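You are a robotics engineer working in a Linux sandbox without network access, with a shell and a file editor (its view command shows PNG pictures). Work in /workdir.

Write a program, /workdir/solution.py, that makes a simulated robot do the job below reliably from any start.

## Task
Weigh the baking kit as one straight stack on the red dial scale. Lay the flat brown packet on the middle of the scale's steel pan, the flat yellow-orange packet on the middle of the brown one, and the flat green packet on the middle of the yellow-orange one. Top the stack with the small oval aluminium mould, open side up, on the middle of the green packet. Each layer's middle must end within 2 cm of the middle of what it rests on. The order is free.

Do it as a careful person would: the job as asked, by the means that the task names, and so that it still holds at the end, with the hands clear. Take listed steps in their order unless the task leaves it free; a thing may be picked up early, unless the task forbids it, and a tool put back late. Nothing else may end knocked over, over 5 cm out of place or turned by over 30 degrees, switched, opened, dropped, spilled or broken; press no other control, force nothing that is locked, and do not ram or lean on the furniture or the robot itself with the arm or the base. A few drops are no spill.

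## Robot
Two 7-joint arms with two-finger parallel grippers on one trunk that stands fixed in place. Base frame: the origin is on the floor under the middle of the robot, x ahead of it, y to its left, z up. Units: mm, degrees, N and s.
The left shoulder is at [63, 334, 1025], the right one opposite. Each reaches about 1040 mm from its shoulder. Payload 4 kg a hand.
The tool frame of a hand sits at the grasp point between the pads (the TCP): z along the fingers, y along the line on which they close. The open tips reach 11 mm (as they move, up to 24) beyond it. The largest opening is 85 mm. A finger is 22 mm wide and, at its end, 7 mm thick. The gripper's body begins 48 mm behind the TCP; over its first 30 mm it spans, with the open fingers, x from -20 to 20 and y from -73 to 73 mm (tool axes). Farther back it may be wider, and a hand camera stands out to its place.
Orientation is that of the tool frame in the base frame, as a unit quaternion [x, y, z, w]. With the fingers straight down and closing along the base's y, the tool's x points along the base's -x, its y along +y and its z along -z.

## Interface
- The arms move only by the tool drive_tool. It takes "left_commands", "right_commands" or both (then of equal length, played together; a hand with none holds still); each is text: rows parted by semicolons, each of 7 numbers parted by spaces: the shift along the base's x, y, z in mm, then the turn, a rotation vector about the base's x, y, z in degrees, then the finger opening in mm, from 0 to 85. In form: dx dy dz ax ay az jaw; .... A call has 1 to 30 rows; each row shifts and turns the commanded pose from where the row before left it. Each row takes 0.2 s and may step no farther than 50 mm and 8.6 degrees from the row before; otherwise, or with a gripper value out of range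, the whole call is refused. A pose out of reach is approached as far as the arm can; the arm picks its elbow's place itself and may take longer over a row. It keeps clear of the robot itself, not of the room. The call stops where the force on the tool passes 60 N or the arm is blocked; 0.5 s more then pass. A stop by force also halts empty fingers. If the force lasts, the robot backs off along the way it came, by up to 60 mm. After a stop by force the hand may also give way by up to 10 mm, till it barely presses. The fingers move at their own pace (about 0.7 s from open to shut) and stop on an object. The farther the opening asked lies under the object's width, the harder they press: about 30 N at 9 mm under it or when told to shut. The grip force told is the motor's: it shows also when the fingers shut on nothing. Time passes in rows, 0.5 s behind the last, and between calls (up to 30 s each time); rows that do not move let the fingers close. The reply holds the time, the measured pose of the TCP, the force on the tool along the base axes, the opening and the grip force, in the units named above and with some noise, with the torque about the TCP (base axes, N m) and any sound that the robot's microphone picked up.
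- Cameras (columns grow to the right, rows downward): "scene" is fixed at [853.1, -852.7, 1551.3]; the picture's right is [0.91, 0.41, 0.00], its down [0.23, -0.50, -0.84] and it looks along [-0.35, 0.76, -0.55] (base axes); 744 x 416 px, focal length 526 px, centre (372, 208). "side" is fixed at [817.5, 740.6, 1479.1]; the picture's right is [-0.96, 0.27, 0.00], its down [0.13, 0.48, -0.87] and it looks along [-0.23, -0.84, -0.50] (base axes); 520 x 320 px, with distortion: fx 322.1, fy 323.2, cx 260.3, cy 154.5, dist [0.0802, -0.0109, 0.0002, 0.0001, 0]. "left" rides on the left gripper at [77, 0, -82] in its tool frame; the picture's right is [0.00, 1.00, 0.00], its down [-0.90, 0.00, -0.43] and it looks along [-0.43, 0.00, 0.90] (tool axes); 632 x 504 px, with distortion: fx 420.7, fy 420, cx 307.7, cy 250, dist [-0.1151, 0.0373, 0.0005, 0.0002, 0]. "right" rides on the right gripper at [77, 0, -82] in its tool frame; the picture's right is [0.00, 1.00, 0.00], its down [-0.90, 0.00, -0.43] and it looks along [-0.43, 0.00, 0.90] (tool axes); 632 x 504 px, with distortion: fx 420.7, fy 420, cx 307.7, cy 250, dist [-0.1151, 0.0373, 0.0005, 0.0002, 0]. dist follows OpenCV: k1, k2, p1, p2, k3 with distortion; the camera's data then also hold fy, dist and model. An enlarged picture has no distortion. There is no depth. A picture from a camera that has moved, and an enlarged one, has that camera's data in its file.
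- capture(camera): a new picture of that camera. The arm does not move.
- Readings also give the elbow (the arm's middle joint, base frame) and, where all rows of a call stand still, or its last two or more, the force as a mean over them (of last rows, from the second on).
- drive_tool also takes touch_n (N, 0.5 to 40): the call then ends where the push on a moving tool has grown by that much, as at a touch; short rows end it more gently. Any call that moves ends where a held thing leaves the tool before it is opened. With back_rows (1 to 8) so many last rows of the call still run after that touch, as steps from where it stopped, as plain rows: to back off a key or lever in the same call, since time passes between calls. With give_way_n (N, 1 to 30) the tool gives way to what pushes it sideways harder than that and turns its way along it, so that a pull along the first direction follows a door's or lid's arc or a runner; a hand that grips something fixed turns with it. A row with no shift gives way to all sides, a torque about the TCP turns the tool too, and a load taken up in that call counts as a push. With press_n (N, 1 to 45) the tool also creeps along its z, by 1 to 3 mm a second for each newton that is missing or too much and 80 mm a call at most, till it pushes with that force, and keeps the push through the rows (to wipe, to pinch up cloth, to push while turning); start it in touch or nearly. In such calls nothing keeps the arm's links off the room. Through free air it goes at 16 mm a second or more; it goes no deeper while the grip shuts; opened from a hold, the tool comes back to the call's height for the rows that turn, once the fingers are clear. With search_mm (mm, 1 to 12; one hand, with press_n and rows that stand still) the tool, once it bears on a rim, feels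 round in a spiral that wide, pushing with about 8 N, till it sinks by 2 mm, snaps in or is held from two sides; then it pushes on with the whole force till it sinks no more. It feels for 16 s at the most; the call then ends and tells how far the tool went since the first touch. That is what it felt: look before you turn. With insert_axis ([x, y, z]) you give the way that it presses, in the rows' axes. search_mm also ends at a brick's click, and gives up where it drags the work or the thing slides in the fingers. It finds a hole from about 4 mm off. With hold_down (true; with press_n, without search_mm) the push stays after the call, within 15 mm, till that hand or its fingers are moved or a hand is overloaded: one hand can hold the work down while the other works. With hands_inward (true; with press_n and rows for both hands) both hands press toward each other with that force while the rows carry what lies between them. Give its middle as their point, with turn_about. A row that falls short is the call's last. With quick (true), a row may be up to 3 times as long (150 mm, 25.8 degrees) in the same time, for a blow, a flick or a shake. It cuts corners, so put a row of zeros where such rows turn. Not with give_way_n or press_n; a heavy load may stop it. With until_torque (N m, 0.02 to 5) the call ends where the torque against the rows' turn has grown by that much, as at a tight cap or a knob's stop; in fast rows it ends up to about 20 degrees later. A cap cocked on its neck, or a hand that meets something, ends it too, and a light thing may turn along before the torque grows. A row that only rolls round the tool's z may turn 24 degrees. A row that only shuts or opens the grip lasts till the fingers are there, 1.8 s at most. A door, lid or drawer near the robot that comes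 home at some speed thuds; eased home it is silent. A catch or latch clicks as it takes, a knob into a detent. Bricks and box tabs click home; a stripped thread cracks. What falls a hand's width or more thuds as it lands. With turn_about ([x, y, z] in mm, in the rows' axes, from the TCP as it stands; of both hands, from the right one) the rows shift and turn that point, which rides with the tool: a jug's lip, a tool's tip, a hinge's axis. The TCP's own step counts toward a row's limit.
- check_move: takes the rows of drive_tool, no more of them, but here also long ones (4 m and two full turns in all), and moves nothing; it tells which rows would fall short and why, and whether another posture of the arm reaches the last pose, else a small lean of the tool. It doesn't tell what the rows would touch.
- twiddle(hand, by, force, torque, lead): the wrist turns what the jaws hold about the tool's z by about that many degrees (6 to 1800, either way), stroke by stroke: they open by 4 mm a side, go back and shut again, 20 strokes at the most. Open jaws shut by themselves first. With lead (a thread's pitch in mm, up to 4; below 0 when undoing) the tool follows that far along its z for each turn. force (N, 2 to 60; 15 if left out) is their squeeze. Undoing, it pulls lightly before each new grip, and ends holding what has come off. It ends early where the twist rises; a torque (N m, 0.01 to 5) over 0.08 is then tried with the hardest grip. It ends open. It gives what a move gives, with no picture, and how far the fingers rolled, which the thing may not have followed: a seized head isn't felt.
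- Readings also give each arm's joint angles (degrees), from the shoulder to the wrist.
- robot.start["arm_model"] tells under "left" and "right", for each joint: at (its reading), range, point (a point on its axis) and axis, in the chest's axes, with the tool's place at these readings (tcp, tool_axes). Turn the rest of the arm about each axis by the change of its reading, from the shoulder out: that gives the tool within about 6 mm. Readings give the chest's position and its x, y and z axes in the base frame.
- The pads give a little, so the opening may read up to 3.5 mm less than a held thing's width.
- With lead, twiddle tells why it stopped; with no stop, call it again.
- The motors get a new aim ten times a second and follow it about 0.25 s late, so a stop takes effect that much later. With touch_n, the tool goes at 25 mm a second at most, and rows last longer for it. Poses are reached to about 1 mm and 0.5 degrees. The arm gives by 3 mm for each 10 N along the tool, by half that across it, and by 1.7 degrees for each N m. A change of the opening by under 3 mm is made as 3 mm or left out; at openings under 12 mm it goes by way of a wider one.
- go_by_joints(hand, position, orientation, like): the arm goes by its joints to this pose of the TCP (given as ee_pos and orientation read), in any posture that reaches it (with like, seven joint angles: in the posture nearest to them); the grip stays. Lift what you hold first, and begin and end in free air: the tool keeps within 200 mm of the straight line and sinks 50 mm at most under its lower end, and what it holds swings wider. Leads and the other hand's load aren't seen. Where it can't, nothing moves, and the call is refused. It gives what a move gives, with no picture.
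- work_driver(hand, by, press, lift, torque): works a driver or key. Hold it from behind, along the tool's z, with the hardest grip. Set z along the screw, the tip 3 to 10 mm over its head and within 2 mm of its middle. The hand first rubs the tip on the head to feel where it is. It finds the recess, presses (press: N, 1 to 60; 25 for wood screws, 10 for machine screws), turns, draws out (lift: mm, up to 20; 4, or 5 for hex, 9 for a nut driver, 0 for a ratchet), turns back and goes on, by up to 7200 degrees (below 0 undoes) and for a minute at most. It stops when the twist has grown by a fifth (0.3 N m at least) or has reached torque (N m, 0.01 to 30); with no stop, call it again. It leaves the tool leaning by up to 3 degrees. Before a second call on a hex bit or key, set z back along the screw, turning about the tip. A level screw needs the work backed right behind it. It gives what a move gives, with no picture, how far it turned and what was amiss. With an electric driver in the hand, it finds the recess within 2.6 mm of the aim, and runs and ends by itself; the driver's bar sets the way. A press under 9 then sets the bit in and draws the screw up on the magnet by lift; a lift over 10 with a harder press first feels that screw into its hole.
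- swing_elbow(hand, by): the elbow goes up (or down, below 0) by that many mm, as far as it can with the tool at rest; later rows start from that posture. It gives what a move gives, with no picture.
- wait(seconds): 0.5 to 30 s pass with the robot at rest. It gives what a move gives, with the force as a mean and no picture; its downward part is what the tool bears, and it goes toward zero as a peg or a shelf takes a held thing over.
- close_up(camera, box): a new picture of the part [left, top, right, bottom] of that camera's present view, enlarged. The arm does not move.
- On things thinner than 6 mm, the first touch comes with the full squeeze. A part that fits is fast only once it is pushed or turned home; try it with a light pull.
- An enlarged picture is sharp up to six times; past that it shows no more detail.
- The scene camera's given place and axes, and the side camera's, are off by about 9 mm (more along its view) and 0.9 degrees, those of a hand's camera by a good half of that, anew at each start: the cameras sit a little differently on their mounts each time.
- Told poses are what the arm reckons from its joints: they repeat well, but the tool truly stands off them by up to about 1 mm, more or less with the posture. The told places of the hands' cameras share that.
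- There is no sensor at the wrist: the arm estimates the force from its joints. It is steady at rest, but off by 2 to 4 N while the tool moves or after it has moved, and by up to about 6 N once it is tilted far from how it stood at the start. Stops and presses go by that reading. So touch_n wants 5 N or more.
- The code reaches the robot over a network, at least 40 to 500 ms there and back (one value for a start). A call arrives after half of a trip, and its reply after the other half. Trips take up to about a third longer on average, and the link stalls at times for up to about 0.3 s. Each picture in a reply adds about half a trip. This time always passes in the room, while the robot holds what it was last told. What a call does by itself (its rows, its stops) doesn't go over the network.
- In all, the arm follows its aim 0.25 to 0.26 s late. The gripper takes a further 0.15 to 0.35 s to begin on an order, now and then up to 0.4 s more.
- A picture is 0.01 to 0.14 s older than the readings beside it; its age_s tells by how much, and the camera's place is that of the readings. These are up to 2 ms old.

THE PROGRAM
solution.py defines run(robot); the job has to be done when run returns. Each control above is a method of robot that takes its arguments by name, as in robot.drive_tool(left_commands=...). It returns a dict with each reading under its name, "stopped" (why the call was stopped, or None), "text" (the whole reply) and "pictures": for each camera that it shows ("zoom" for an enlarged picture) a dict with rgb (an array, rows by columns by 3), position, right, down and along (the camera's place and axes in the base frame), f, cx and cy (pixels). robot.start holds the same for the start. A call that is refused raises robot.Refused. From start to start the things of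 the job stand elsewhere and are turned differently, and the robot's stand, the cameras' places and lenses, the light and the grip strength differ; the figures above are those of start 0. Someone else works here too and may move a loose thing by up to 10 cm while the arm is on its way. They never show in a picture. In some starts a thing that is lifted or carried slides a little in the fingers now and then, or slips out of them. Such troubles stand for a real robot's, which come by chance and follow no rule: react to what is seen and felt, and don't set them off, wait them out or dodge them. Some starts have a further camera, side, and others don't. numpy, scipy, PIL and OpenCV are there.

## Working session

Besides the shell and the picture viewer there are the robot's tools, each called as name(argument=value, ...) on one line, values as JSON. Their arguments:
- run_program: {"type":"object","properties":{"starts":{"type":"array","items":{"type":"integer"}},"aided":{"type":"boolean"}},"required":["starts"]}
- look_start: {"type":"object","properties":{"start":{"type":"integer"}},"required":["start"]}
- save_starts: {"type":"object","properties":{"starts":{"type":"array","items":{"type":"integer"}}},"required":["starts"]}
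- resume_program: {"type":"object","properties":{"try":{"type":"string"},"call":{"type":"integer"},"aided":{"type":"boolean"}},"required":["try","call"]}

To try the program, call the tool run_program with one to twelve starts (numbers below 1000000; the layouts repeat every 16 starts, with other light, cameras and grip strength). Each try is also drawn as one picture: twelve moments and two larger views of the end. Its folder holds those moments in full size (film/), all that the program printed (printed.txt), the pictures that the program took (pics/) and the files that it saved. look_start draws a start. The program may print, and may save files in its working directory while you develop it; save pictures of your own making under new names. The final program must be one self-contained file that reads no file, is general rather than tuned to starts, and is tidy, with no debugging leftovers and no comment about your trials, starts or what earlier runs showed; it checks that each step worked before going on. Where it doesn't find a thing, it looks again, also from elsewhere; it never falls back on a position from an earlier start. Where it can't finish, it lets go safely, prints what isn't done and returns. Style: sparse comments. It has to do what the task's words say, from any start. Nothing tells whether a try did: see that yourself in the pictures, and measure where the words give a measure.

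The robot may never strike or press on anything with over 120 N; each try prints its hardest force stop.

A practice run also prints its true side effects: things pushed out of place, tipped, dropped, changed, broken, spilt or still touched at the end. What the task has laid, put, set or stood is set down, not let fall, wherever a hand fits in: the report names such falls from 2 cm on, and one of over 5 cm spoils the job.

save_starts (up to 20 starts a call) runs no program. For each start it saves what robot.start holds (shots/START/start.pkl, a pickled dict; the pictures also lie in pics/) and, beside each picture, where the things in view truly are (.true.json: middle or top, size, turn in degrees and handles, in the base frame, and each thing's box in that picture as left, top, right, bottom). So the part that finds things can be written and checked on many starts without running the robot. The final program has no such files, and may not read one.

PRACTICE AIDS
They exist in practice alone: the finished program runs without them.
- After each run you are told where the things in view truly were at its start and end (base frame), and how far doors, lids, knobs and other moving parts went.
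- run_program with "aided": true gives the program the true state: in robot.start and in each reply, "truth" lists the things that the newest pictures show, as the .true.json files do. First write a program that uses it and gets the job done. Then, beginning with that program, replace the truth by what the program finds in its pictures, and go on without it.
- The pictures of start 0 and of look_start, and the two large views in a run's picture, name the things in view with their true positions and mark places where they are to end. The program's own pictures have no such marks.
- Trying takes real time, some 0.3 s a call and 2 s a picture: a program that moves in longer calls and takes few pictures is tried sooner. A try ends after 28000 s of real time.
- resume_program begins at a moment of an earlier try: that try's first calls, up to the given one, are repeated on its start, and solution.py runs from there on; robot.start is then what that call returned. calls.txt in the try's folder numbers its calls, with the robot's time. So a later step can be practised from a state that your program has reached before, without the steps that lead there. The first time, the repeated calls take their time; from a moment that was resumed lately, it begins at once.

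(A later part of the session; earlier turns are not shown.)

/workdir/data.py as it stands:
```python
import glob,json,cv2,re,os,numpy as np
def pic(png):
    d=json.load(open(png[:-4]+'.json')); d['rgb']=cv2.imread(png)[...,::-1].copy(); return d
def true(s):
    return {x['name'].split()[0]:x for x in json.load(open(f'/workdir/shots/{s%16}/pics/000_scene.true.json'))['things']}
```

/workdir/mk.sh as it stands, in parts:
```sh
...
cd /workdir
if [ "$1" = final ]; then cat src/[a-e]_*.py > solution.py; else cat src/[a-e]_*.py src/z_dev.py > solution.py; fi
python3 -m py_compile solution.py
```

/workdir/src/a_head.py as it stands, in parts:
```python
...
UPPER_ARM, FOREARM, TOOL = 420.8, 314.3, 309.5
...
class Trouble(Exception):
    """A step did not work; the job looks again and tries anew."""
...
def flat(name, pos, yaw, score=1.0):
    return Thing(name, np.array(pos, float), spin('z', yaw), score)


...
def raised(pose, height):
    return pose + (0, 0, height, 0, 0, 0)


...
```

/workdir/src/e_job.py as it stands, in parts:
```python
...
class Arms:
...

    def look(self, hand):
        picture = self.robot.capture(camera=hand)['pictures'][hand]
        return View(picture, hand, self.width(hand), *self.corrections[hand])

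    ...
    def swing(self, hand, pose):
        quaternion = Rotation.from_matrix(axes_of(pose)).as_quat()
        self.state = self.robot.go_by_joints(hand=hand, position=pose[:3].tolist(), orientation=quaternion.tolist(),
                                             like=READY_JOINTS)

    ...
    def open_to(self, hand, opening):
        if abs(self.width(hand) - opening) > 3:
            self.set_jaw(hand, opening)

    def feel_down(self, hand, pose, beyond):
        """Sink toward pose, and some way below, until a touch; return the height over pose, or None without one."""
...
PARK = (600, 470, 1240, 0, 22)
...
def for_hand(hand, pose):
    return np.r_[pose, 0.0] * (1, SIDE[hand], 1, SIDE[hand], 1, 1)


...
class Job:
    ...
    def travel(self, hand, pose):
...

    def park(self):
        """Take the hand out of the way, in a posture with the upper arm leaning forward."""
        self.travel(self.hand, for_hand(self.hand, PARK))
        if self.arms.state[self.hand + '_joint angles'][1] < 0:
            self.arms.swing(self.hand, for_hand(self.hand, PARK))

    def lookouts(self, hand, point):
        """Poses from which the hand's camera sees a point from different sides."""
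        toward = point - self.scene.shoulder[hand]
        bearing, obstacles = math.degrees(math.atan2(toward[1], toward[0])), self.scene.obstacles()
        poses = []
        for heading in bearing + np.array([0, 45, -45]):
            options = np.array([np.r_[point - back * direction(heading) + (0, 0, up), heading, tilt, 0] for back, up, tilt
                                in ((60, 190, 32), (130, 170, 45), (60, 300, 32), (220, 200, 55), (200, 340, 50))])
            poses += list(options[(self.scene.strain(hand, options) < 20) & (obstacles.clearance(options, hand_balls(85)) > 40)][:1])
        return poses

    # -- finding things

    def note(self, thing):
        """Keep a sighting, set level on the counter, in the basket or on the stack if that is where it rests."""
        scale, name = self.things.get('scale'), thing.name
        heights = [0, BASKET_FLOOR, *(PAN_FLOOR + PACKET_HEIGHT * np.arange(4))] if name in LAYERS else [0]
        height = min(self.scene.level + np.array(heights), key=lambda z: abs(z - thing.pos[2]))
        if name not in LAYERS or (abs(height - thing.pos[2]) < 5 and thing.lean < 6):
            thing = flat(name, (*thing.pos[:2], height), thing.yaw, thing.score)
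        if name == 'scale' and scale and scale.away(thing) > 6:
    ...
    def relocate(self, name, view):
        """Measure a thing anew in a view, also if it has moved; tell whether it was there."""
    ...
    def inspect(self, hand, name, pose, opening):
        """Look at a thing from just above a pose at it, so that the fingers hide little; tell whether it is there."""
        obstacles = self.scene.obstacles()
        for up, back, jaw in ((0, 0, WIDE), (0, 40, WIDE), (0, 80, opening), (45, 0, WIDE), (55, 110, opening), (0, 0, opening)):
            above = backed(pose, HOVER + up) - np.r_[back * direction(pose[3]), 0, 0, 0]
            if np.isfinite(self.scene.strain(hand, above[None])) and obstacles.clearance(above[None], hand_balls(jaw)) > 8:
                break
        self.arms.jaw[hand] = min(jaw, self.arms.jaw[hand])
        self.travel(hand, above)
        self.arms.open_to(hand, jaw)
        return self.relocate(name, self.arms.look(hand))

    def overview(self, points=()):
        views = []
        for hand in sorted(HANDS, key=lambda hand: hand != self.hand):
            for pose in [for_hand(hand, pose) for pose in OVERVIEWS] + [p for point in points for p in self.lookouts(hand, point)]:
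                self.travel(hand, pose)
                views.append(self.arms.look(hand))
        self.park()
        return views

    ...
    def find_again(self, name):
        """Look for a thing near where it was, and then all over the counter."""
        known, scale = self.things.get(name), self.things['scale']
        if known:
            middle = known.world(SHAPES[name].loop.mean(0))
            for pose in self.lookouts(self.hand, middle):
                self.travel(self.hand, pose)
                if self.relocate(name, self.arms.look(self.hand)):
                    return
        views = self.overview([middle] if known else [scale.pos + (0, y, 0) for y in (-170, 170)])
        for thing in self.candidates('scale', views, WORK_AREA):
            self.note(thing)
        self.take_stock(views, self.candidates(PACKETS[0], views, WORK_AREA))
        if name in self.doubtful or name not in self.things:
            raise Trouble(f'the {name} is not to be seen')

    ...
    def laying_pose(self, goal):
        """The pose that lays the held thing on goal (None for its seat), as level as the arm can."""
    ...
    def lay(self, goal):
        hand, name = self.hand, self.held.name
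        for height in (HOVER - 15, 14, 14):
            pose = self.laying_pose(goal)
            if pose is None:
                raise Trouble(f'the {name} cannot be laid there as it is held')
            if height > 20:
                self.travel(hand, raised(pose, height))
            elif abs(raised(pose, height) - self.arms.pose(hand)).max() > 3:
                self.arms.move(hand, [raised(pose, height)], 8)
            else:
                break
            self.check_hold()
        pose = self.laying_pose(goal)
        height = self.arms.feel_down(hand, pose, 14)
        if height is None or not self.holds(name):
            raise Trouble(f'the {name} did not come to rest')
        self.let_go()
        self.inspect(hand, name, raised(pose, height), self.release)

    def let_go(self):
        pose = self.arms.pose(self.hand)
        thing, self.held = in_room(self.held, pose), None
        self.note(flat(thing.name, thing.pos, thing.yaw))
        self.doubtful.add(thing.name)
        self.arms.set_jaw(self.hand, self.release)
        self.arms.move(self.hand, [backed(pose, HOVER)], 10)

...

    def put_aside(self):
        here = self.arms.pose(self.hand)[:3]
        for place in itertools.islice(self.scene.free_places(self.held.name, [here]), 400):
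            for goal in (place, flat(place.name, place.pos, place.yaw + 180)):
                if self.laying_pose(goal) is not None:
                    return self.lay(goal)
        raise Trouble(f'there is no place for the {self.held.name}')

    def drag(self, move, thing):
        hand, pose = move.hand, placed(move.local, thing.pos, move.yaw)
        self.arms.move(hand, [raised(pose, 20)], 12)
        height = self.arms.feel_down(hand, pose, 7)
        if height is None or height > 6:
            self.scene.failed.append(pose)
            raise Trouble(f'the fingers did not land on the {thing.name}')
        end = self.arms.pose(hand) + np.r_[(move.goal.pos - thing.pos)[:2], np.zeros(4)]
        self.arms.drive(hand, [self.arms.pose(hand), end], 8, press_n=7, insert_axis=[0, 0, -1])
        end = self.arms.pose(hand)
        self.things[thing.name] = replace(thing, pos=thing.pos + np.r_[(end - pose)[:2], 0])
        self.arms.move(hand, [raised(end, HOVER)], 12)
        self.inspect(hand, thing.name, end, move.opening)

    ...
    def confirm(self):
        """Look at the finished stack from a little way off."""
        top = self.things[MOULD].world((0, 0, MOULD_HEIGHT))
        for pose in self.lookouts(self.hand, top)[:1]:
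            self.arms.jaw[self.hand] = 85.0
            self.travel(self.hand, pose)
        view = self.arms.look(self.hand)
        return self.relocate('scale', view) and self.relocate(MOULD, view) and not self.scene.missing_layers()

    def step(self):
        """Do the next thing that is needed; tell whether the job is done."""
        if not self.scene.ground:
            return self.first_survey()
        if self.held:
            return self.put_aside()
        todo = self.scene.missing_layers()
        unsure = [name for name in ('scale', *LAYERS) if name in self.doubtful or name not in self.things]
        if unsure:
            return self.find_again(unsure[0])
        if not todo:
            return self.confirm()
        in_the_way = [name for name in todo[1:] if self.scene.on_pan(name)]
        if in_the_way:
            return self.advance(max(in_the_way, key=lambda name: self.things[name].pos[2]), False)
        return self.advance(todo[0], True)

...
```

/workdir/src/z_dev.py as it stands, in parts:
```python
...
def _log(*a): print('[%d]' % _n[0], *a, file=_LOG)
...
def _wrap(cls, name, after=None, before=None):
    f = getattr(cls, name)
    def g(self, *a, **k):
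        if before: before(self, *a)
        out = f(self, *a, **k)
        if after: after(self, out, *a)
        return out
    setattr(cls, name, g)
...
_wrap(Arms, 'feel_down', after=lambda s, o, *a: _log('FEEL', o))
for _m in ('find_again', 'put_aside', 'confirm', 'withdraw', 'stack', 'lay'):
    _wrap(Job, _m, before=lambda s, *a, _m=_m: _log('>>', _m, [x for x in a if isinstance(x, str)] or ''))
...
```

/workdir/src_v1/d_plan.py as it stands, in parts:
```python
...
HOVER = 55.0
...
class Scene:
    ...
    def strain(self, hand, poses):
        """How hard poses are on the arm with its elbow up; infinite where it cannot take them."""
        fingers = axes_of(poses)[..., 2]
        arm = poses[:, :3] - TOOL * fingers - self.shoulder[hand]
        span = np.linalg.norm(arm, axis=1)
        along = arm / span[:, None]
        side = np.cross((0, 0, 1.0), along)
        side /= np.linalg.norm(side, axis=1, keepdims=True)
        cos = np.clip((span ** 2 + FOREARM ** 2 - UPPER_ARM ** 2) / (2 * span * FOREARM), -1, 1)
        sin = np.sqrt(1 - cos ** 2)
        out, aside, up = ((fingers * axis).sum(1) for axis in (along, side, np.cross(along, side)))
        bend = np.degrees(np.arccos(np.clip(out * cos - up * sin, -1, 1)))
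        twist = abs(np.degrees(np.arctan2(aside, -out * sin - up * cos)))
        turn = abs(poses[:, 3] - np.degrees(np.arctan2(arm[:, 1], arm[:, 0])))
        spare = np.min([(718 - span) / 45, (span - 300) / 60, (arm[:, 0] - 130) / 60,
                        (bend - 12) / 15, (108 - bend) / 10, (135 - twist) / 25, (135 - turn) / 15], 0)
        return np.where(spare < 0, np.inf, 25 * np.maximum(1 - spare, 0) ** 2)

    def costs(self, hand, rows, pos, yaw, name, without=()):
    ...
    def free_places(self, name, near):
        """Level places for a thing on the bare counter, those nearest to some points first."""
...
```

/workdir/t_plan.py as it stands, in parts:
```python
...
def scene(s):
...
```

```bash
cd /workdir && for s in 35 38 39 40; do echo == $s; grep -E "PLAN|TROUBLE|HELD|>> (find|put)|RELOC.*False" runs/011_start$s/log.txt | sed -E 's/ yaw [-0-9.]+ lean/ lean/; s/ packet//g' | cut -c1-175 | grep -B2 -A3 TROUBLE; done
```

```text
== 35
[95] HELD green [ 810.6 -196.5 1144.1] lean 0.4 s0.86 ERR [-1.3  1.5  2.1] yaw 0.5 truetilt 2 local [-16.2  -2.5  25.8]
[97] HELD green [ 810.5 -197.8 1120.7] lean 0.8 s0.88 ERR [-1.4  1.3  1.7] yaw -0.1 truetilt 1 local [-14.7  -0.9  25.7]
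[98] TROUBLE the green did not come to rest
[100] >> put_aside 
[103] HELD green [ 666.6 -195.   924. ] lean 4.6 s0.85 ERR [-0.9  1.  -0.1] yaw 0.2 truetilt 0 local [-13.2  -1.2  23.4]
[104] TROUBLE the right hand did not get there: stopped in row 4 (right hand): the held thing left the tool; the commanded pose is now the measured one
[106] >> find_again ['green']
[109] PLAN ('green', True) stack right c15 [-6.4  0.  23.7  0.  42.   0. ] 74.0 -2.8830278166701624 None
[112] PLAN ('green', True) stack right c9 [-6.4  0.  23.7  0.  42.   0. ] 74.0 -2.9316202382087244 None
== 38
[79] HELD yellow [ 810.1 -250.5 1105.3] lean 2.1 s0.86 ERR [-1.1 -0.5 -0.7] yaw 0.3 truetilt 1 local [-10.5   1.   22.4]
[83] PLAN ('green', True) drag right c52 [-0.  -2.6 38.9 90.  30.   0. ] 26.0 -90.01649578293386 (array([630.3,  13. , 880. ]), -90.01649578293386)
[89] TROUBLE the fingers did not land on the green
[90] >> find_again ['green']
[93] RELOC green False
[96] PLAN ('green', True) drag right c41 [ -1.1   4.2  38.7 105.   15.    0. ] 26.0 -88.54139790533257 (array([647.9,   6.9, 880. ]), -88.54139790533257)
== 39
[47] PLAN ('yellow', True) stack right c1 [-6.4  0.  23.7  0.  42.   0. ] 74.0 89.96205470308738 None
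[56] HELD yellow [637.1 -63.7 934. ] lean 0.4 s0.84 ERR [ 0.1 -0.8  1. ] yaw -0.2 truetilt 0 local [-10.9  -0.4  21.5]
[58] TROUBLE the right hand did not get there: stopped in row 16 (right hand): the held thing left the tool; the commanded pose is now the measured one
[60] >> find_again ['yellow']
[63] PLAN ('yellow', True) stack right c4 [-6.4  0.  23.7  0.  42.   0. ] 74.0 36.05692613871291 None
[72] HELD yellow [ 614.1 -188.3  935.7] lean 2.1 s0.84 ERR [-0.  -0.5 -0.3] yaw 0.1 truetilt 0 local [-10.7  -0.7  21.7]
--
[84] PLAN ('green', True) drag right c52 [-0.  -2.6 38.9 90.  30.   0. ] 26.0 -89.97104151940691 (array([655.3,  13.6, 880.1]), -89.97104151940691)
[95] PLAN ('green', True) stack right c1 [-6.4  0.  23.7  0.  42.   0. ] 74.0 89.92904846476888 None
[103] TROUBLE the right hand did not get there: stopped in row 6 (right hand): the held thing left the tool; the commanded pose is now the measured one
[105] >> find_again ['green']
[108] PLAN ('green', True) stack right c4 [-6.4  0.  23.7  0.  42.   0. ] 74.0 90.57862687569678 None
[117] HELD green [658.9  11.5 934.9] lean 1.3 s0.84 ERR [-0.2 -0.6 -0.1] yaw 0.1 truetilt 1 local [-10.8   0.3  21.7]
[119] TROUBLE the right hand did not get there: stopped in row 24 (right hand): the held thing left the tool; the commanded pose is now the measured one
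[121] >> find_again ['green']
[124] PLAN ('green', True) stack right c8 [-9.5  0.  22.7  0.  50.   0. ] 74.0 0.09191133345792757 None
[133] HELD green [ 648.6 -132.6  936.4] lean 1.7 s0.84 ERR [-0.5  0.4  0.4] yaw 0.1 truetilt 0 local [-11.3  -0.4  21.1]
--
[141] HELD green [ 811.8 -198.7 1119.3] lean 0.5 s0.83 ERR [-1.2  0.2  0.3] yaw -0.3 truetilt 1 local [-12.2  -0.5  22.3]
[145] PLAN ('mould', True) shift left c89 [ -1.1  41.6  36.3   0.   20.  -13.7] 36.0 -0.3325113124985038 (array([762. ,  28. , 880.1]), 0.0)
[155] TROUBLE the left hand did not get there: stopped in row 6 (left hand): the held thing left the tool; the commanded pose is now the measured one
[157] >> find_again ['mould']
[160] PLAN ('mould', True) shift left c84 [ -4.9  41.6  36.3   0.   28.  -13.7] 36.0 7.673244017401368 (array([794. , -36. , 880.1]), 0.0)
[170] HELD mould [743.4 308.5 950.8] lean 0.6 s0.95 ERR [-0.4 -0.6  0.3] yaw 0.3 truetilt 1 local [-17.8  32.8  43.7]
== 40
[60] PLAN ('yellow', True) stack right c1 [-6.4  0.  23.7  0.  42.   0. ] 74.0 90.08210598502455 None
[69] HELD yellow [ 648.1 -111.4  936.4] lean 2.5 s0.86 ERR [ 0.1 -0.1  1.3] yaw 0.1 truetilt 0 local [-8.7  0.6 20.4]
[71] TROUBLE the right hand did not get there: stopped in row 11 (right hand): the held thing left the tool; the commanded pose is now the measured one
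[73] >> find_again ['yellow']
[76] PLAN ('yellow', True) stack right c1 [-6.4  0.  23.7  0.  42.   0. ] 74.0 57.13553235953698 None
[85] HELD yellow [ 634.3 -166.4  936.9] lean 3.0 s0.86 ERR [ 0.5 -1.1  1.9] yaw 0.3 truetilt 0 local [-8.2  0.1 20.2]
--
[108] PLAN ('green', True) stack right c2 [-6.4  0.  23.7  0.  42.   0. ] 74.0 90.20455281778398 None
[117] HELD green [653.6 -56.4 938.1] lean 5.2 s0.86 ERR [-0.4  0.1  2.1] yaw -0.3 truetilt 0 local [-8.1 -0.  18.6]
[119] TROUBLE the right hand did not get there: stopped in row 24 (right hand): the held thing left the tool; the commanded pose is now the measured one
[121] >> find_again ['green']
[124] PLAN ('green', True) drag right c69 [ -0.7   2.5  38.9 -75.   30.    0. ] 26.0 8.766212816923401 (array([533.,  -8., 878.]), 8.766212816923401)
[136] RELOC green False
--
[150] PLAN ('green', True) stack right c3 [-9.5  0.  22.7  0.  50.   0. ] 74.0 5.061814436244379 None
[159] HELD green [617.9 -43.5 936.2] lean 1.5 s0.84 ERR [-0.3 -0.5  0.2] yaw 0.7 truetilt 179 local [-10.9   0.1  20.9]
[161] TROUBLE the right hand did not get there: stopped in row 11 (right hand): the held thing left the tool; the commanded pose is now the measured one
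[163] >> find_again ['green']
[166] PLAN ('green', True) stack right c2 [-6.4  0.  23.7  0.  42.   0. ] 74.0 -13.409964620614526 None
[175] HELD green [ 666.9 -162.9  935.3] lean 2.1 s0.84 ERR [-0.3 -0.9 -0.7] yaw 0.3 truetilt 179 local [-10.6  -0.   21.3]
```

```bash
cd /workdir && grep -E "drive|go_by|PLAN" runs/011_start37/log.txt | head -50 | sed -E 's/ w [0-9.]+ [0-9.]+ F \[[^]]*\]//; s/ t [0-9.]+.*//' | cut -c1-130; for d in runs/011*; do echo $d $(grep -E "drive r" $d/log.txt | sed -E 's/.* q \[([-0-9]+), ([-0-9]+).*/\1,\2/' | awk 'NR%4==0' | tr '\n' ' '); done
```

```text
[1]    go_by l [ 470.1  500.  1269.9  -35.3   45.1    0. ] q [75, -36, 75, 74, 6, 80, 44]
[2]    go_by r [ 469.8 -499.7 1270.1   35.2   44.8   -0. ] q [75, -37, 74, 74, 7, 80, 44]
[5]    drive r [ 560.7 -330.8 1280.2   -0.3   50.4   -0. ] q [35, -9, 28, 91, 11, 47, -9]
[8]    drive r [ 539.4  -59.8 1240.7  -40.    55.     0.1] q [55, 29, -2, 56, 56, 98, -90]
[11]    drive r [ 640.2 -149.8 1269.1   30.2   24.9    0.1] q [4, 33, -35, 28, 18, 98, 7]
[14]    drive r [ 600.1 -469.1 1240.2   -0.    21.9   -0.1] q [-33, 24, -30, 47, 9, 90, 9]
[17]    drive l [ 560.5  330.2 1280.1    0.8   50.1    0.1] q [35, -9, 28, 91, 12, 47, -10]
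[20]    drive l [ 540.4   60.8 1240.7   39.4   55.    -0.2] q [55, 29, -2, 57, 56, 98, -90]
[23]    drive l [ 639.5  148.3 1269.2  -29.8   24.8    0. ] q [4, 33, -34, 28, 18, 97, 6]
[26]    drive l [ 600.7  469.2 1240.1   -0.3   22.3    0.2] q [-33, 23, -30, 48, 8, 89, 10]
[26] PLAN ('brown packet', True) stack right c1 [-6.4  0.  23.7  0.  42.   0. ] 74.0 -89.98721295443258 None
[28]    drive r [ 643.8 -291.6  960.2  -90.    41.9   -0.2] q [28, 52, 13, 55, 29, 89, -113]
[30]    drive r [ 643.3 -290.4  939.9  -90.    41.9   -0.2] q [28, 54, 13, 57, 29, 86, -115]
[31]    drive r [ 644.3 -290.1  899.   -90.1   42.1    0.2] q [28, 56, 14, 59, 28, 82, -118]
[32]    drive r [ 643.6 -290.5  902.4  -89.9   42.1    0.2] q [29, 56, 14, 59, 28, 82, -118]
[33]    drive r [ 643.5 -290.3  902.8  -89.9   42.1    0.2] q [29, 56, 14, 59, 28, 82, -118]
[34]    drive r [ 644.1 -290.4  959.1  -89.9   42.1    0.2] q [29, 52, 14, 55, 28, 88, -113]
[37]    drive r [ 666.4 -299.8 1213.2    0.2   39.2   -0.3] q [-16, 16, -29, 72, 16, 56, -13]
[40]    drive r [ 804.1 -299.2 1142.3    0.3   38.7   -0.2] q [-7, 36, -24, 53, 22, 55, -14]
[42]    drive r [ 804.3 -299.4 1117.2    0.2   38.7   -0.2] q [-8, 36, -23, 57, 23, 51, -15]
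[44]    drive r [ 804.3 -298.3 1100.2   -0.3   39.5    0.1] q [-8, 36, -22, 62, 23, 46, -17]
[45]    drive r [ 804.1 -298.3 1098.5   -0.3   39.    -0. ] q [-7, 36, -22, 61, 23, 47, -17]
[46]    drive r [ 804.4 -298.4 1154.8   -0.2   39.5    0.1] q [-7, 36, -23, 52, 22, 56, -14]
[47] PLAN ('yellow packet', True) stack right c1 [-6.4  0.  23.7  0.  42.   0. ] 74.0 -89.93941800241619 None
[49]    drive r [ 518.7 -335.5  959.4  -89.7   42.2   -0. ] q [30, 35, 10, 90, 34, 76, -126]
[50] PLAN ('yellow packet', True) stack right c1 [-6.4  0.  23.7  0.  42.   0. ] 74.0 -90.34259311251273 None
[52]    drive r [ 523.2 -321.1  958.8  -90.4   42.1   -0.2] q [31, 37, 10, 87, 33, 77, -126]
[55]    drive r [ 463.3 -328.2 1077.     0.6   31.8    0.1] q [33, -10, 28, 117, 10, 40, -10]
[56] PLAN ('yellow packet', True) stack right c1 [-6.4  0.  23.7  0.  42.   0. ] 74.0 88.64921660347024 None
[58]    drive r [ 546.8 -253.6  959.    88.8   41.9    0.1] q [126, -55, 109, 91, 10, 60, 81]
[60]    drive r [ 548.4 -256.2  938.8   88.6   41.9    0.1] q [126, -57, 110, 92, 12, 58, 81]
[61]    drive r [ 548.3 -256.5  898.4   88.7   42.1   -0.2] q [127, -60, 113, 95, 14, 53, 83]
[62]    drive r [ 548.  -255.8  903.4   88.7   42.    -0.4] q [127, -60, 112, 95, 13, 54, 83]
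[63]    drive r [ 547.8 -255.9  903.4   88.7   41.8    0.1] q [127, -59, 112, 94, 13, 54, 82]
[64]    drive r [ 547.6 -255.6  958.8   89.2   42.4   -0.1] q [126, -56, 108, 91, 11, 60, 81]
[67]    drive r [ 668.3 -299.4 1225.1   -1.    39.7    0.4] q [152, -16, 139, 72, 19, 57, -15]
[70]    drive r [ 805.4 -297.1 1155.1   -0.7   39.4   -0.3] q [165, -38, 141, 53, 35, 58, -19]
[72]    drive r [ 806.4 -299.3 1130.6   -0.4   39.4   -0.4] q [163, -38, 141, 57, 36, 54, -20]
[74]    drive r [ 806.2 -297.9 1112.7   -0.3   38.7   -0.1] q [163, -38, 140, 59, 36, 52, -21]
[75]    drive r [ 805.7 -297.4 1109.7   -0.3   38.2   -0.2] q [163, -39, 141, 59, 36, 53, -21]
[76]    drive r [ 806.5 -297.9 1168.    -0.2   38.5    0.1] q [164, -39, 138, 48, 36, 62, -17]
[77] PLAN ('green packet', True) drag right c41 [ 2.2  3.8 38.7 60.  15.   0. ] 26.0 -90.02862164646905 (array([652. , -65.9, 879.
[80]    drive r [ 630.7 -117.2 1076.6   20.6   32.1   -0.4] q [165, -25, 130, 87, 32, 46, -22]
[81] PLAN ('green packet', True) drag right c41 [ 1.1  4.2 38.7 75.  15.   0. ] 26.0 -89.84907717790102 (array([650.8, -66.5, 879.
[83] PLAN ('green packet', True) drag right c41 [ 0.   4.3 38.7 90.  15.   0. ] 26.0 -89.91170713226681 (array([650.8, -66.5, 879.
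[85]    drive r [690.1 -96.  972.9   0.2  14.8   0.4] q [175, -59, 106, 59, 67, 84, -51]
[87]    drive r [690.  -96.2 973.1   0.2  14.9   0.3] q [176, -59, 106, 59, 67, 84, -51]
[88]    drive r [688.5 -94.7 938.4   0.2  14.9  -0. ] q [175, -61, 107, 63, 69, 81, -54]
[89]    drive r [689.2 -95.6 917.6   0.2  14.9  -0. ] q [174, -62, 108, 65, 70, 79, -56]
[90]    drive r [658.  -67.7 917.7   0.1  15.5  -0.1] q [176, -60, 108, 70, 70, 78, -62]
runs/011_start35 -33,24 -19,55 -45,33 32,58 24,36 24,36 -12,42 18,36 19,35 -1,57 36,17 26,35 33,31 57,22 56,30 24,38 -8,21 59,58 12,32 15,32
runs/011_start36 -33,24 37,52 11,30 12,31 -29,53 -29,57 3,35 -25,22 1,59 6,31 8,30 8,28 49,55 48,56 -4,32 0,16
runs/011_start37 -33,24 29,56 -7,36 -7,36 126,-55 127,-59 163,-38 165,-25 174,-62 157,-58 157,-94 142,-48 155,-60
runs/011_start38 -33,24 41,55 46,49 -30,72 -8,32 -3,30 -39,67 -38,71 -12,41 19,53 19,54 11,55 12,54 -14,72 -15,76 -14,36 -14,36 34,51 34,52 -24,39 -27,24
runs/011_start39 -33,23 -40,68 12,35 13,32 -18,58 4,9 -28,32 -30,30 10,36 28,48 38,39 -12,65 -12,65 -11,64 -11,67 20,16 62,42 47,13 30,33 52,54 51,53 31,32 20,17
runs/011_start40 -33,23 17,48 0,30 28,31 -14,39 -11,36 -25,62 -25,61 -11,12 -35,50 14,32 12,35 34,55 49,41 -22,75 0,21 19,44 45,52 -14,13 11,44 28,49 38,35 21,16 43,33 41,31 18,38 51,60 51,63 12,29 10,28
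```

```bash
cd /workdir && grep -E "^\[(4[7-9]|5[0-6]|7[7-9]|8[0-6])\]" runs/011_start37/log.txt | grep -vE "drive|ROUTE" | cut -c1-170; echo; grep -E "^\[(8[3-9]|9[0-9]|10[0-9])\]" runs/011_start38/log.txt | sed -E 's/ q \[[^]]*\]//' | cut -c1-170;  echo; grep -E "^\[(9[4-9]|10[0-9])\]" runs/011_start35/log.txt | sed -E 's/ q \[[^]]*\]//' | cut -c1-200
```

```text
[47] NOTE brown packet [ 810.5 -298.2 1081.3] yaw -0.3 lean 0.2 s1.00 ERR [-1.6  0.8  0.3] yaw -0.3 truetilt 0
[47] RELOC brown packet True
[47] PLAN ('yellow packet', True) stack right c1 [-6.4  0.  23.7  0.  42.   0. ] 74.0 -89.93941800241619 None
[50] NOTE yellow packet [ 523.1 -327.6  880.8] yaw -90.3 lean 0.2 s1.00 ERR [-2.9 -7.6  0.8] yaw 0.7 truetilt 0
[50] RELOC yellow packet True
[50] PLAN ('yellow packet', True) stack right c1 [-6.4  0.  23.7  0.  42.   0. ] 74.0 -90.34259311251273 None
[53] RELOC yellow packet False
[53] >> find_again ['yellow packet']
[56] NOTE yellow packet [ 547.5 -247.8  881.5] yaw -91.4 lean 0.5 s1.00 ERR [-0.5  1.2  1.5] yaw -0.4 truetilt 0
[56] RELOC yellow packet True
[56] PLAN ('yellow packet', True) stack right c1 [-6.4  0.  23.7  0.  42.   0. ] 74.0 88.64921660347024 None
[77] NOTE yellow packet [ 812.1 -297.7 1092.7] yaw -0.3 lean 0.1 s1.00 ERR [-1.9  1.3 -0.3] yaw -0.3 truetilt 0
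[77] RELOC yellow packet True
[77] PLAN ('green packet', True) drag right c41 [ 2.2  3.8 38.7 60.  15.   0. ] 26.0 -90.02862164646905 (array([652. , -65.9, 879.7]), -90.02862164646905)
[78]   check right hand would fall short: row 7, 9, 10, 11, 12 (row 7: joint 1 at its end (1 is at the shoulder); short by 30.0 mm and 4.0 degrees; another posture of the
[78] TROUBLE the right hand did not get there: out of reach
[78] >> withdraw 
[78] >> find_again ['green packet']
[81] NOTE green packet [685.3 -95.4 880. ] yaw -89.8 lean 0.2 s1.00 ERR [-0.7  0.6 -0. ] yaw 0.2 truetilt 0
[81] RELOC green packet True
[81] PLAN ('green packet', True) drag right c41 [ 1.1  4.2 38.7 75.  15.   0. ] 26.0 -89.84907717790102 (array([650.8, -66.5, 879.7]), -89.84907717790102)
[82]   check right hand would fall short: row 5 (row 5: joint 1 at its end (1 is at the shoulder); short by 15.0 mm and 5.0 degrees; another posture of the arm reaches th
[82] TROUBLE the right hand did not get there: out of reach
[82] >> withdraw 
[82] >> find_again ['green packet']
[83] NOTE green packet [685.3 -95.4 879.9] yaw -89.9 lean 0.2 s1.00 ERR [-0.7  0.6 -0.1] yaw 0.1 truetilt 0
[83] RELOC green packet True
[83] PLAN ('green packet', True) drag right c41 [ 0.   4.3 38.7 90.  15.   0. ] 26.0 -89.91170713226681 (array([650.8, -66.5, 879.7]), -89.91170713226681)
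[86] NOTE green packet [684.7 -95.3 880.6] yaw -89.9 lean 0.2 s1.00 ERR [-1.3  0.7  0.6] yaw 0.1 truetilt 0
[86] RELOC green packet True

[83] NOTE yellow packet [ 811.4 -250.8 1092.7] yaw -1.1 lean 0.1 s1.00 ERR [-0.6 -0.8 -0.3] yaw -0.1 truetilt 0
[83] RELOC yellow packet True
[83] PLAN ('green packet', True) drag right c52 [-0.  -2.6 38.9 90.  30.   0. ] 26.0 -90.01649578293386 (array([630.3,  13. , 880. ]), -90.01649578293386)
[83] ROUTE [[738.0, 13.0, 1104.0, -0.0, 30.0, 0.0], [738.0, 13.0, 974.0, -0.0, 30.0, 0.0]]
[85]    drive r [738.2  12.7 974.4  -0.2  30.5   0.2] w 74.1 0.1 F [-0.4, 0.2, 0.1] t 177.1   
[86] NOTE green packet [739.9  14.4 880.6] yaw -90.1 lean 0.3 s1.00 ERR [-0.1 -0.6  0.6] yaw -0.1 truetilt 0
[86] RELOC green packet True
[87]    drive r [738.   12.9 974.4  -0.2  30.4   0.2] w 26.0 0.2 F [0.5, 0.1, -0.4] t 179.6   
[88]    drive r [737.2  14.1 938.6   0.1  30.   -0. ] w 26.0 0.0 F [0.3, -0.2, 0.9] t 181.2   
[89]    drive r [738.1  13.6 911.5   0.2  30.   -0.1] w 26.0 0.1 F [0.4, 0.4, 0.2] t 184.0 {'touch_n': 5.5}  
[89] FEEL None
[89] TROUBLE the fingers did not land on the green packet
[89] >> withdraw 
[90]    drive r [737.2  13.7 967.4   0.2  29.9  -0.1] w 26.0 0.0 F [0.9, 0.1, -0.7] t 186.1   
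[90] >> find_again ['green packet']
[90] ROUTE [[687.0, -13.0, 1076.0, 27.0, 32.0, 0.0]]
[92]    drive r [ 686.6  -12.7 1075.4   26.9   32.1    0.2] w 26.0 0.2 F [-0.3, 0.0, 1.9] t 189.0   
[93] RELOC green packet False
[93] ROUTE [[722.0, -43.0, 1076.0, 72.0, 32.0, 0.0]]
[95]    drive r [ 722.6  -42.8 1076.6   72.4   32.1   -0.2] w 26.0 0.0 F [1.1, 0.5, 0.8] t 192.8   
[96] NOTE green packet [682.4 -22.1 881.2] yaw -88.5 lean 0.6 s1.00 ERR [ 0.5 -1.1  1.2] yaw 0.5 truetilt 0
[96] RELOC green packet True
[96] PLAN ('green packet', True) drag right c41 [ -1.1   4.2  38.7 105.   15.    0. ] 26.0 -88.54139790533257 (array([647.9,   6.9, 880. ]), -88.54139790533257)
[96] ROUTE [[687.0, -21.0, 974.0, 16.0, 15.0, 0.0]]
[98]    drive r [685.6 -21.2 973.1  16.5  14.9   0.1] w 26.0 0.0 F [0.0, 0.0, 0.2] t 198.6   
[99]    drive r [685.4 -21.1 973.   16.6  14.8   0.1] w 74.8 0.0 F [0.2, 0.5, 0.2] t 200.5   
[100] NOTE green packet [681.8 -22.  880.4] yaw -88.8 lean 0.6 s1.00 ERR [-0.1 -1.   0.4] yaw 0.2 truetilt 0
[100] RELOC green packet True
[101]    drive r [685.4 -21.1 973.   16.6  14.8   0.1] w 26.5 0.0 F [0.2, 0.5, 0.2] t 202.9   
[102]    drive r [686.8 -20.9 939.7  16.   14.9   0.1] w 26.5 0.0 F [-0.4, 0.5, 0.5] t 205.2   
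[103]    drive r [685.6 -20.1 917.8  16.1  15.6   0. ] w 26.5 0.1 F [-0.5, -1.0, 0.7] t 208.4 {'touch_n': 5.5} stopped in row 10 (right hand): the force on the tool chang
[103] FEEL -0.9627107869608835
[104]    drive r [654.4   7.1 917.7  15.9  15.5  -0.1] w 26.5 0.4 F [1.7, -2.0, 6.8] t 210.9 {'press_n': 7}  
[105]    drive r [651.9   7.9 967.   16.2  15.1  -0.3] w 26.5 0.1 F [0.4, -0.3, -0.6] t 213.1   
[106]    drive r [654.1   7.3 971.5  15.7  15.3   0.1] w 26.5 0.0 F [-0.2, 1.0, -0.7] t 215.0   
[107]    drive r [654.    7.  971.7  15.7  15.7  -0.1] w 74.1 0.0 F [-1.2, 1.0, -0.7] t 216.9   
[108] NOTE green packet [650.    5.6 880.6] yaw -88.9 lean 0.6 s1.00 ERR [ 0.  -0.4  0.6] yaw 0.1 truetilt 0
[108] RELOC green packet True
[108] PLAN ('green packet', True) stack right c1 [-6.4  0.  23.7  0.  42.   0. ] 74.0 91.14276923504936 None
[108] ROUTE [[650.0, -1.0, 959.0, 91.0, 42.0, 0.0]]

[94]    drive r [ 805.3 -198.6 1174.1   -1.1   42.1   -0.6] w 55.2 19.8 F [1.7, -0.1, -1.5] t 177.8   
[95] HELD green packet [ 810.6 -196.5 1144.1] yaw -0.5 lean 0.4 s0.86 ERR [-1.3  1.5  2.1] yaw 0.5 truetilt 2 local [-16.2  -2.5  25.8]
[96]    drive r [ 804.1 -198.2 1149.6   -1.3   42.2   -0.6] w 55.2 19.8 F [2.0, 1.0, 0.9] t 179.8   
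[97] HELD green packet [ 810.5 -197.8 1120.7] yaw -1.1 lean 0.8 s0.88 ERR [-1.4  1.3  1.7] yaw -0.1 truetilt 1 local [-14.7  -0.9  25.7]
[98]    drive r [ 804.6 -198.  1124.3   -0.8   43.4   -0.2] w 55.2 19.8 F [0.1, 0.0, 4.9] t 183.1 {'touch_n': 5.5}  
[98] FEEL None
[98] TROUBLE the green packet did not come to rest
[98] >> withdraw 
[99]    drive r [ 804.8 -197.8 1124.3   -0.8   43.4   -0.2] w 55.2 20.3 F [0.5, 0.3, 4.9] t 184.1   
[100]    drive r [ 804.5 -198.  1173.    -1.    43.1   -0.2] w 55.2 19.9 F [0.7, -1.9, -2.0] t 186.0   
[100] >> put_aside 
[100] >> lay 
[100] ROUTE [[659.0, -197.0, 1169.0, -0.0, 43.0, -0.0], [608.0, -220.0, 1020.0, -0.0, 43.0, -0.0], [659.0, -197.0, 949.0, -0.0, 43.0, -0.0]]
[102]    drive r [ 660.1 -196.   950.    -0.1   43.4   -0.3] w 55.2 20.2 F [1.1, -1.0, 0.4] t 190.9   
[103] HELD green packet [ 666.6 -195.   924. ] yaw 0.2 lean 4.6 s0.85 ERR [-0.9  1.  -0.1] yaw 0.2 truetilt 0 local [-13.2  -1.2  23.4]
[104]    drive r [ 661.1 -197.3  921.2   -0.4   39.    -0.4] w 48.4 0.0 F [1.1, -1.4, -0.7] t 192.9  stopped in row 4 (right hand): the held thing left the tool; the commanded pose is now the measured
[104] TROUBLE the right hand did not get there: stopped in row 4 (right hand): the held thing left the tool; the commanded pose is now the measured one
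[104] >> withdraw 
[105]    drive r [ 660.7 -197.   921.6   -0.1   39.    -0.3] w 48.4 0.1 F [1.5, -1.8, -0.5] t 193.9   
[106]    drive r [ 660.7 -197.   921.7   -0.1   39.    -0.3] w 74.4 0.1 F [1.5, -1.7, -0.6] t 195.3   
[106] >> find_again ['green packet']
[106] ROUTE [[607.0, -210.0, 1077.0, 13.0, 32.0, 0.0]]
[108]    drive r [ 607.4 -209.5 1076.3   12.8   32.    -0.2] w 74.4 0.0 F [0.7, -0.6, -1.3] t 197.3   
[109] NOTE green packet [ 665.  -197.1  881.6] yaw -2.9 lean 0.3 s1.00 ERR [-0.1  1.9  1.6] yaw 0.1 truetilt 0
[109] RELOC green packet True
[109] PLAN ('green packet', True) stack right c15 [-6.4  0.  23.7  0.  42.   0. ] 74.0 -2.8830278166701624 None
[109] ROUTE [[659.0, -197.0, 959.0, -3.0, 42.0, 0.0]]
```

```bash
cd /workdir && cat > ed.py <<'EOF'
def edit(p, pairs):
    s=open(p).read()
    for a,b in pairs:
        assert s.count(a)==1,(p,s.count(a),a[:70])
        s=s.replace(a,b)
    open(p,'w').write(s)
def cut(p,a,b):
    s=open(p).read(); i=s.index(a); return s[i:s.index(b,i)]
EOF
python3 - <<'EOF'
from ed import *
p='src/d_plan.py'
edit(p,[("        return np.where(spare < 0, np.inf, 25 * np.maximum(1 - spare, 0) ** 2)\n",
'''        upright = np.clip((FOREARM + 70 - np.linalg.norm(arm - (0, 0, UPPER_ARM), axis=1)) / 70, 0, 1.2)
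        return np.where(spare < 0, np.inf, 25 * np.maximum(1 - spare, 0) ** 2 + 20 * upright ** 2)
''')])
p='src/e_job.py'
edit(p,[(cut(p,'    def park(','    def lookouts'),'''    def park(self):
        self.unwind()
        self.travel(self.hand, for_hand(self.hand, PARK))

    def unwind(self):
        """If the arm has drifted toward the end of a joint, raise it and swing it back to its usual posture."""
        if self.arms.wound(self.hand):
            pose = for_hand(self.hand, PARK)
            pose[1] = np.clip(self.arms.pose(self.hand)[1], -abs(pose[1]), abs(pose[1]))
            with contextlib.suppress(Trouble):
                self.travel(self.hand, pose)
            if self.arms.pose(self.hand)[2] > pose[2] - 50:
                self.arms.swing(self.hand, pose)

'''),
('''    def look(self, hand):''','''    def wound(self, hand):
        joints = self.state[hand + '_joint angles']
        return joints[1] < -20 or max(map(abs, joints)) > 155

    def look(self, hand):'''),
("feel_down(hand, pose, 14)","feel_down(hand, pose, 22)"),
('''            for pose in self.lookouts(self.hand, middle):
                self.travel(self.hand, pose)
                if self.relocate(name, self.arms.look(self.hand)):
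''','''            for pose in self.lookouts(self.hand, middle):
                if self.relocate(name, self.look_from(self.hand, pose)):
'''),
('''                self.travel(hand, pose)
                views.append(self.arms.look(hand))
''','''                views.append(self.look_from(hand, pose))
'''),
('''        self.arms.jaw[hand] = min(jaw, self.arms.jaw[hand])
        self.travel(hand, above)
        self.arms.open_to(hand, jaw)
        return self.relocate(name, self.arms.look(hand))
''','''        return self.relocate(name, self.look_from(hand, above, jaw))
'''),
('''    # -- finding things
''','''    def look_from(self, hand, pose, opening=85.0):
        self.arms.jaw[hand] = min(opening, self.arms.jaw[hand])
        self.travel(hand, pose)
        self.arms.open_to(hand, opening)
        return self.arms.look(hand)

    # -- finding things
'''),
(cut(p,'        for pose in self.lookouts(self.hand, top)[:1]:','        return self.relocate(\'scale\', view)'),
'''        view = self.look_from(self.hand, [*self.lookouts(self.hand, top), self.arms.pose(self.hand)][0])
'''),
('''            return self.put_aside()
''','''            return self.put_aside()
        self.unwind()
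'''),
(cut(p,'    def put_aside','    def drag('),'''    def put_aside(self):
        """Set the held thing down by feel on the nearest free place."""
        hand, name = self.hand, self.held.name
        for place in itertools.islice(self.scene.free_places(name, [self.arms.pose(hand)]), 400):
            for goal in (place, flat(name, place.pos, place.yaw + 180)):
                pose = self.laying_pose(goal)
                if pose is not None:
                    self.travel(hand, raised(pose, HOVER))
                    self.arms.feel_down(hand, pose, 22)
                    return self.let_go()
        raise Trouble(f'there is no place for the {name}')

'''),
])
p='src/z_dev.py'
edit(p,[("for _m in ('find_again',","_wrap(Arms, 'swing', before=lambda s, *a: _log('>> swing'))\nfor _m in ('find_again',")])
EOF
./mk.sh; cat t_plan.py | head -40
```

```text
import time,pickle,sys
exec(''.join(open(f'src/{n}.py').read() for n in ('a_head','b_cam','c_see','d_plan')))
from data import true
np.set_printoptions(precision=0,suppress=True,linewidth=200)
N={'brown packet':'cornstarch','yellow packet':'muscovado','green packet':'pandan','mould':'llanera','scale':'dial','basket':'llanera'}
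def tthing(n,T):
    t=T[N[n]]; c=t.get('centre',t.get('top'))
    return flat(n,(c[0],c[1],{'mould':898}.get(n,880)),{'mould':0,'scale':0,'basket':-6}.get(n,90))
def scene(s):
    T=true(s); sc=Scene((0,0,1025)); sc.level=880; sc.things={n:tthing(n,T) for n in N}
    g=Ground.__new__(Ground); cells=np.stack(np.indices(g.SIZE),-1)*g.STEP+g.ORIGIN
    S,B=sc.things['scale'].pos,sc.things['basket'].pos
    pas=(cells[...,0]>470)&(cells[...,1]<B[1]-165)&(cells[...,1]>-700)
    pas|=(cells[...,0]>470)&(cells[...,0]<B[0]-260)
    bare=pas&~((abs(cells[...,0]-S[0]-20)<110)&(abs(cells[...,1]-S[1])<125))
    g.room=cv2.distanceTransform(np.pad(np.uint8(bare),1),cv2.DIST_L2,5)[1:-1,1:-1]*8; g.passable=pas; g.spots=cells[::4,::4][g.room[::4,::4]>70]
    sc.ground=g; return sc
def play(sc,verbose=True):
    o=[];tot=0
    at={h:np.array([470,SIDE[h]*500,1270,0,40,0.]) for h in HANDS}
    for n in LAYERS:
        for k in range(4):
            t0=time.time(); m=sc.plan(n,True); t=sc.things[n]
            p=placed(m.local,t.pos,m.yaw); r1=sc.route(m.hand,at[m.hand],backed(p,HOVER),hand_balls(m.opening))
            held=in_tool(flat(n,t.pos,m.yaw),p)
            if m.kind=='stack':
                c,y=sc.stack_costs(m.hand,np.r_[m.local,m.opening,0][None],n); g=flat(n,sc.seat(n).pos,y[0])
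            else: g=m.goal
            q=placed(m.local,g.pos,g.yaw); r2=[]
            if m.kind!='drag':
                r2=sc.route(m.hand,raised(p,HOVER),raised(q,HOVER),np.vstack([hand_balls(55 if n in PACKETS else 8),load_balls(held)]),(n,))
            at[m.hand]=backed(q,HOVER); sc.things[n]=g
            o.append('%s %s %s c%.0f h%.0f t%.0f w%.0f%s r%d,%d %.1fs'%(n[:3],m.kind,m.hand[0],m.cost,p[3],p[4],m.opening,'' if m.kind=='stack' and abs(g.yaw)<1 else ' ->%s y%.0f'%(g.pos[:2],g.yaw),len(r1),len(r2),time.time()-t0))
            if m.kind=='stack': break
    return o
if __name__=='__main__':
  for s in map(int,sys.argv[1:]):
    try: print(s,' | '.join(play(scene(s))))
    except Trouble as e: print(s,'TROUBLE',e)
```

```bash
cd /workdir && timeout 550 python3 t_plan.py 0 1 2 3 4 5 6 7 8 9 10 11 12 13 14 15 | sed -E 's/ r[0-9],[0-9] [0-9.]+s//g' | cut -c1-330
```

```text
0 bro stack r c1 h-90 t42 w74 | yel stack r c4 h90 t42 w74 | gre stack r c1 h90 t42 w74 | mou shift l c92 h0 t20 w36 ->[730. -36.] y0 | mou stack r c2 h0 t48 w36
1 bro stack r c3 h90 t42 w74 | yel stack r c1 h90 t42 w74 | gre drag r c52 h30 t30 w26 ->[656. 141.] y90 | gre stack r c1 h90 t42 w74 | mou shift l c92 h0 t20 w36 ->[762.  28.] y0 | mou stack r c2 h0 t48 w36
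2 bro stack r c32 h90 t42 w74 | yel stack r c1 h90 t42 w74 | gre stack r c1 h90 t42 w74 | mou shift l c91 h0 t20 w36 ->[762. 124.] y45 | mou stack r c2 h45 t42 w36
3 bro drag r c61 h15 t30 w26 ->[ 648. -442.] y90 | bro stack r c1 h-90 t42 w74 | yel stack r c1 h90 t42 w74 | gre stack r c1 h90 t42 w74 | mou shift l c92 h0 t20 w36 ->[762.  28.] y0 | mou stack r c2 h0 t48 w36
4 bro stack r c1 h90 t42 w74 | yel stack r c1 h90 t42 w74 | gre drag l c64 h15 t42 w26 ->[639.  79.] y90 | gre stack r c1 h90 t42 w74 | mou shift l c92 h0 t20 w36 ->[762.  28.] y0 | mou stack r c2 h0 t48 w36
5 bro stack r c1 h90 t42 w74 | yel stack r c1 h90 t42 w74 | gre drag r c41 h-30 t15 w26 ->[652. -67.] y90 | gre stack r c1 h90 t42 w74 | mou stack r c40 h0 t42 w26
6 bro drag r c49 h-60 t42 w26 ->[ 646. -136.] y90 | bro stack r c1 h90 t42 w74 | yel stack r c1 h90 t42 w74 | gre drag r c52 h0 t30 w26 ->[630.  15.] y90 | gre stack r c1 h90 t42 w74 | mou stack r c40 h0 t42 w26
7 bro stack r c1 h90 t42 w74 | yel stack r c1 h90 t42 w74 | gre drag r c52 h0 t30 w26 ->[654.  13.] y90 | gre stack r c1 h90 t42 w74 | mou shift l c92 h0 t20 w36 ->[762.  28.] y0 | mou stack r c2 h0 t48 w36
8 bro stack r c1 h-90 t42 w74 | yel drag r c45 h45 t30 w26 ->[ 646. -111.] y90 | yel stack r c1 h90 t42 w74 | gre drag r c59 h-30 t42 w26 ->[651. -56.] y90 | gre stack r c1 h90 t42 w74 | mou stack r c57 h0 t42 w26
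9 bro stack r c1 h90 t42 w74 | yel stack r c1 h90 t42 w74 | gre stack r c20 h90 t42 w74 | mou shift l c91 h0 t20 w36 ->[762. 124.] y0 | mou stack r c1 h0 t42 w36
10 bro drag r c51 h30 t30 w26 ->[ 702. -232.] y90 | bro stack r c2 h90 t50 w74 | yel stack r c2 h90 t50 w74 | gre drag l c47 h-75 t15 w26 ->[623. 215.] y90 | gre stack r c3 h90 t50 w74 | mou shift l c97 h0 t20 w36 ->[730. 156.] y0 | mou stack r c8 h0 t48 w36
11 bro drag r c47 h-15 t15 w26 ->[ 644. -376.] y90 | bro stack r c1 h90 t42 w74 | yel stack r c1 h90 t42 w74 | gre stack r c1 h90 t42 w74 | mou shift l c92 h0 t20 w36 ->[730.  28.] y0 | mou stack r c2 h0 t48 w36
12 bro stack r c24 h90 t35 w74 | yel stack r c1 h90 t42 w74 | gre drag r c49 h-60 t42 w26 ->[ 645. -142.] y90 | gre stack r c1 h90 t42 w74 | mou shift l c92 h0 t20 w36 ->[730.  28.] y0 | mou stack r c2 h0 t48 w36
13 bro stack r c1 h-90 t42 w74 | yel stack r c1 h90 t42 w74 | gre drag r c56 h0 t30 w26 ->[627. -28.] y90 | gre stack r c1 h90 t42 w74 | mou stack r c40 h0 t42 w26
14 bro stack r c1 h-90 t42 w74 | yel stack r c1 h90 t42 w74 | gre stack r c1 h90 t42 w74 | mou shift l c92 h0 t20 w36 ->[730. -36.] y0 | mou stack r c2 h0 t48 w36
15 bro stack r c20 h90 t42 w65 | yel stack r c1 h90 t42 w74 | gre stack r c3 h90 t42 w74 | mou shift l c91 h0 t20 w36 ->[762.  60.] y45 | mou stack r c1 h45 t42 w36
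```

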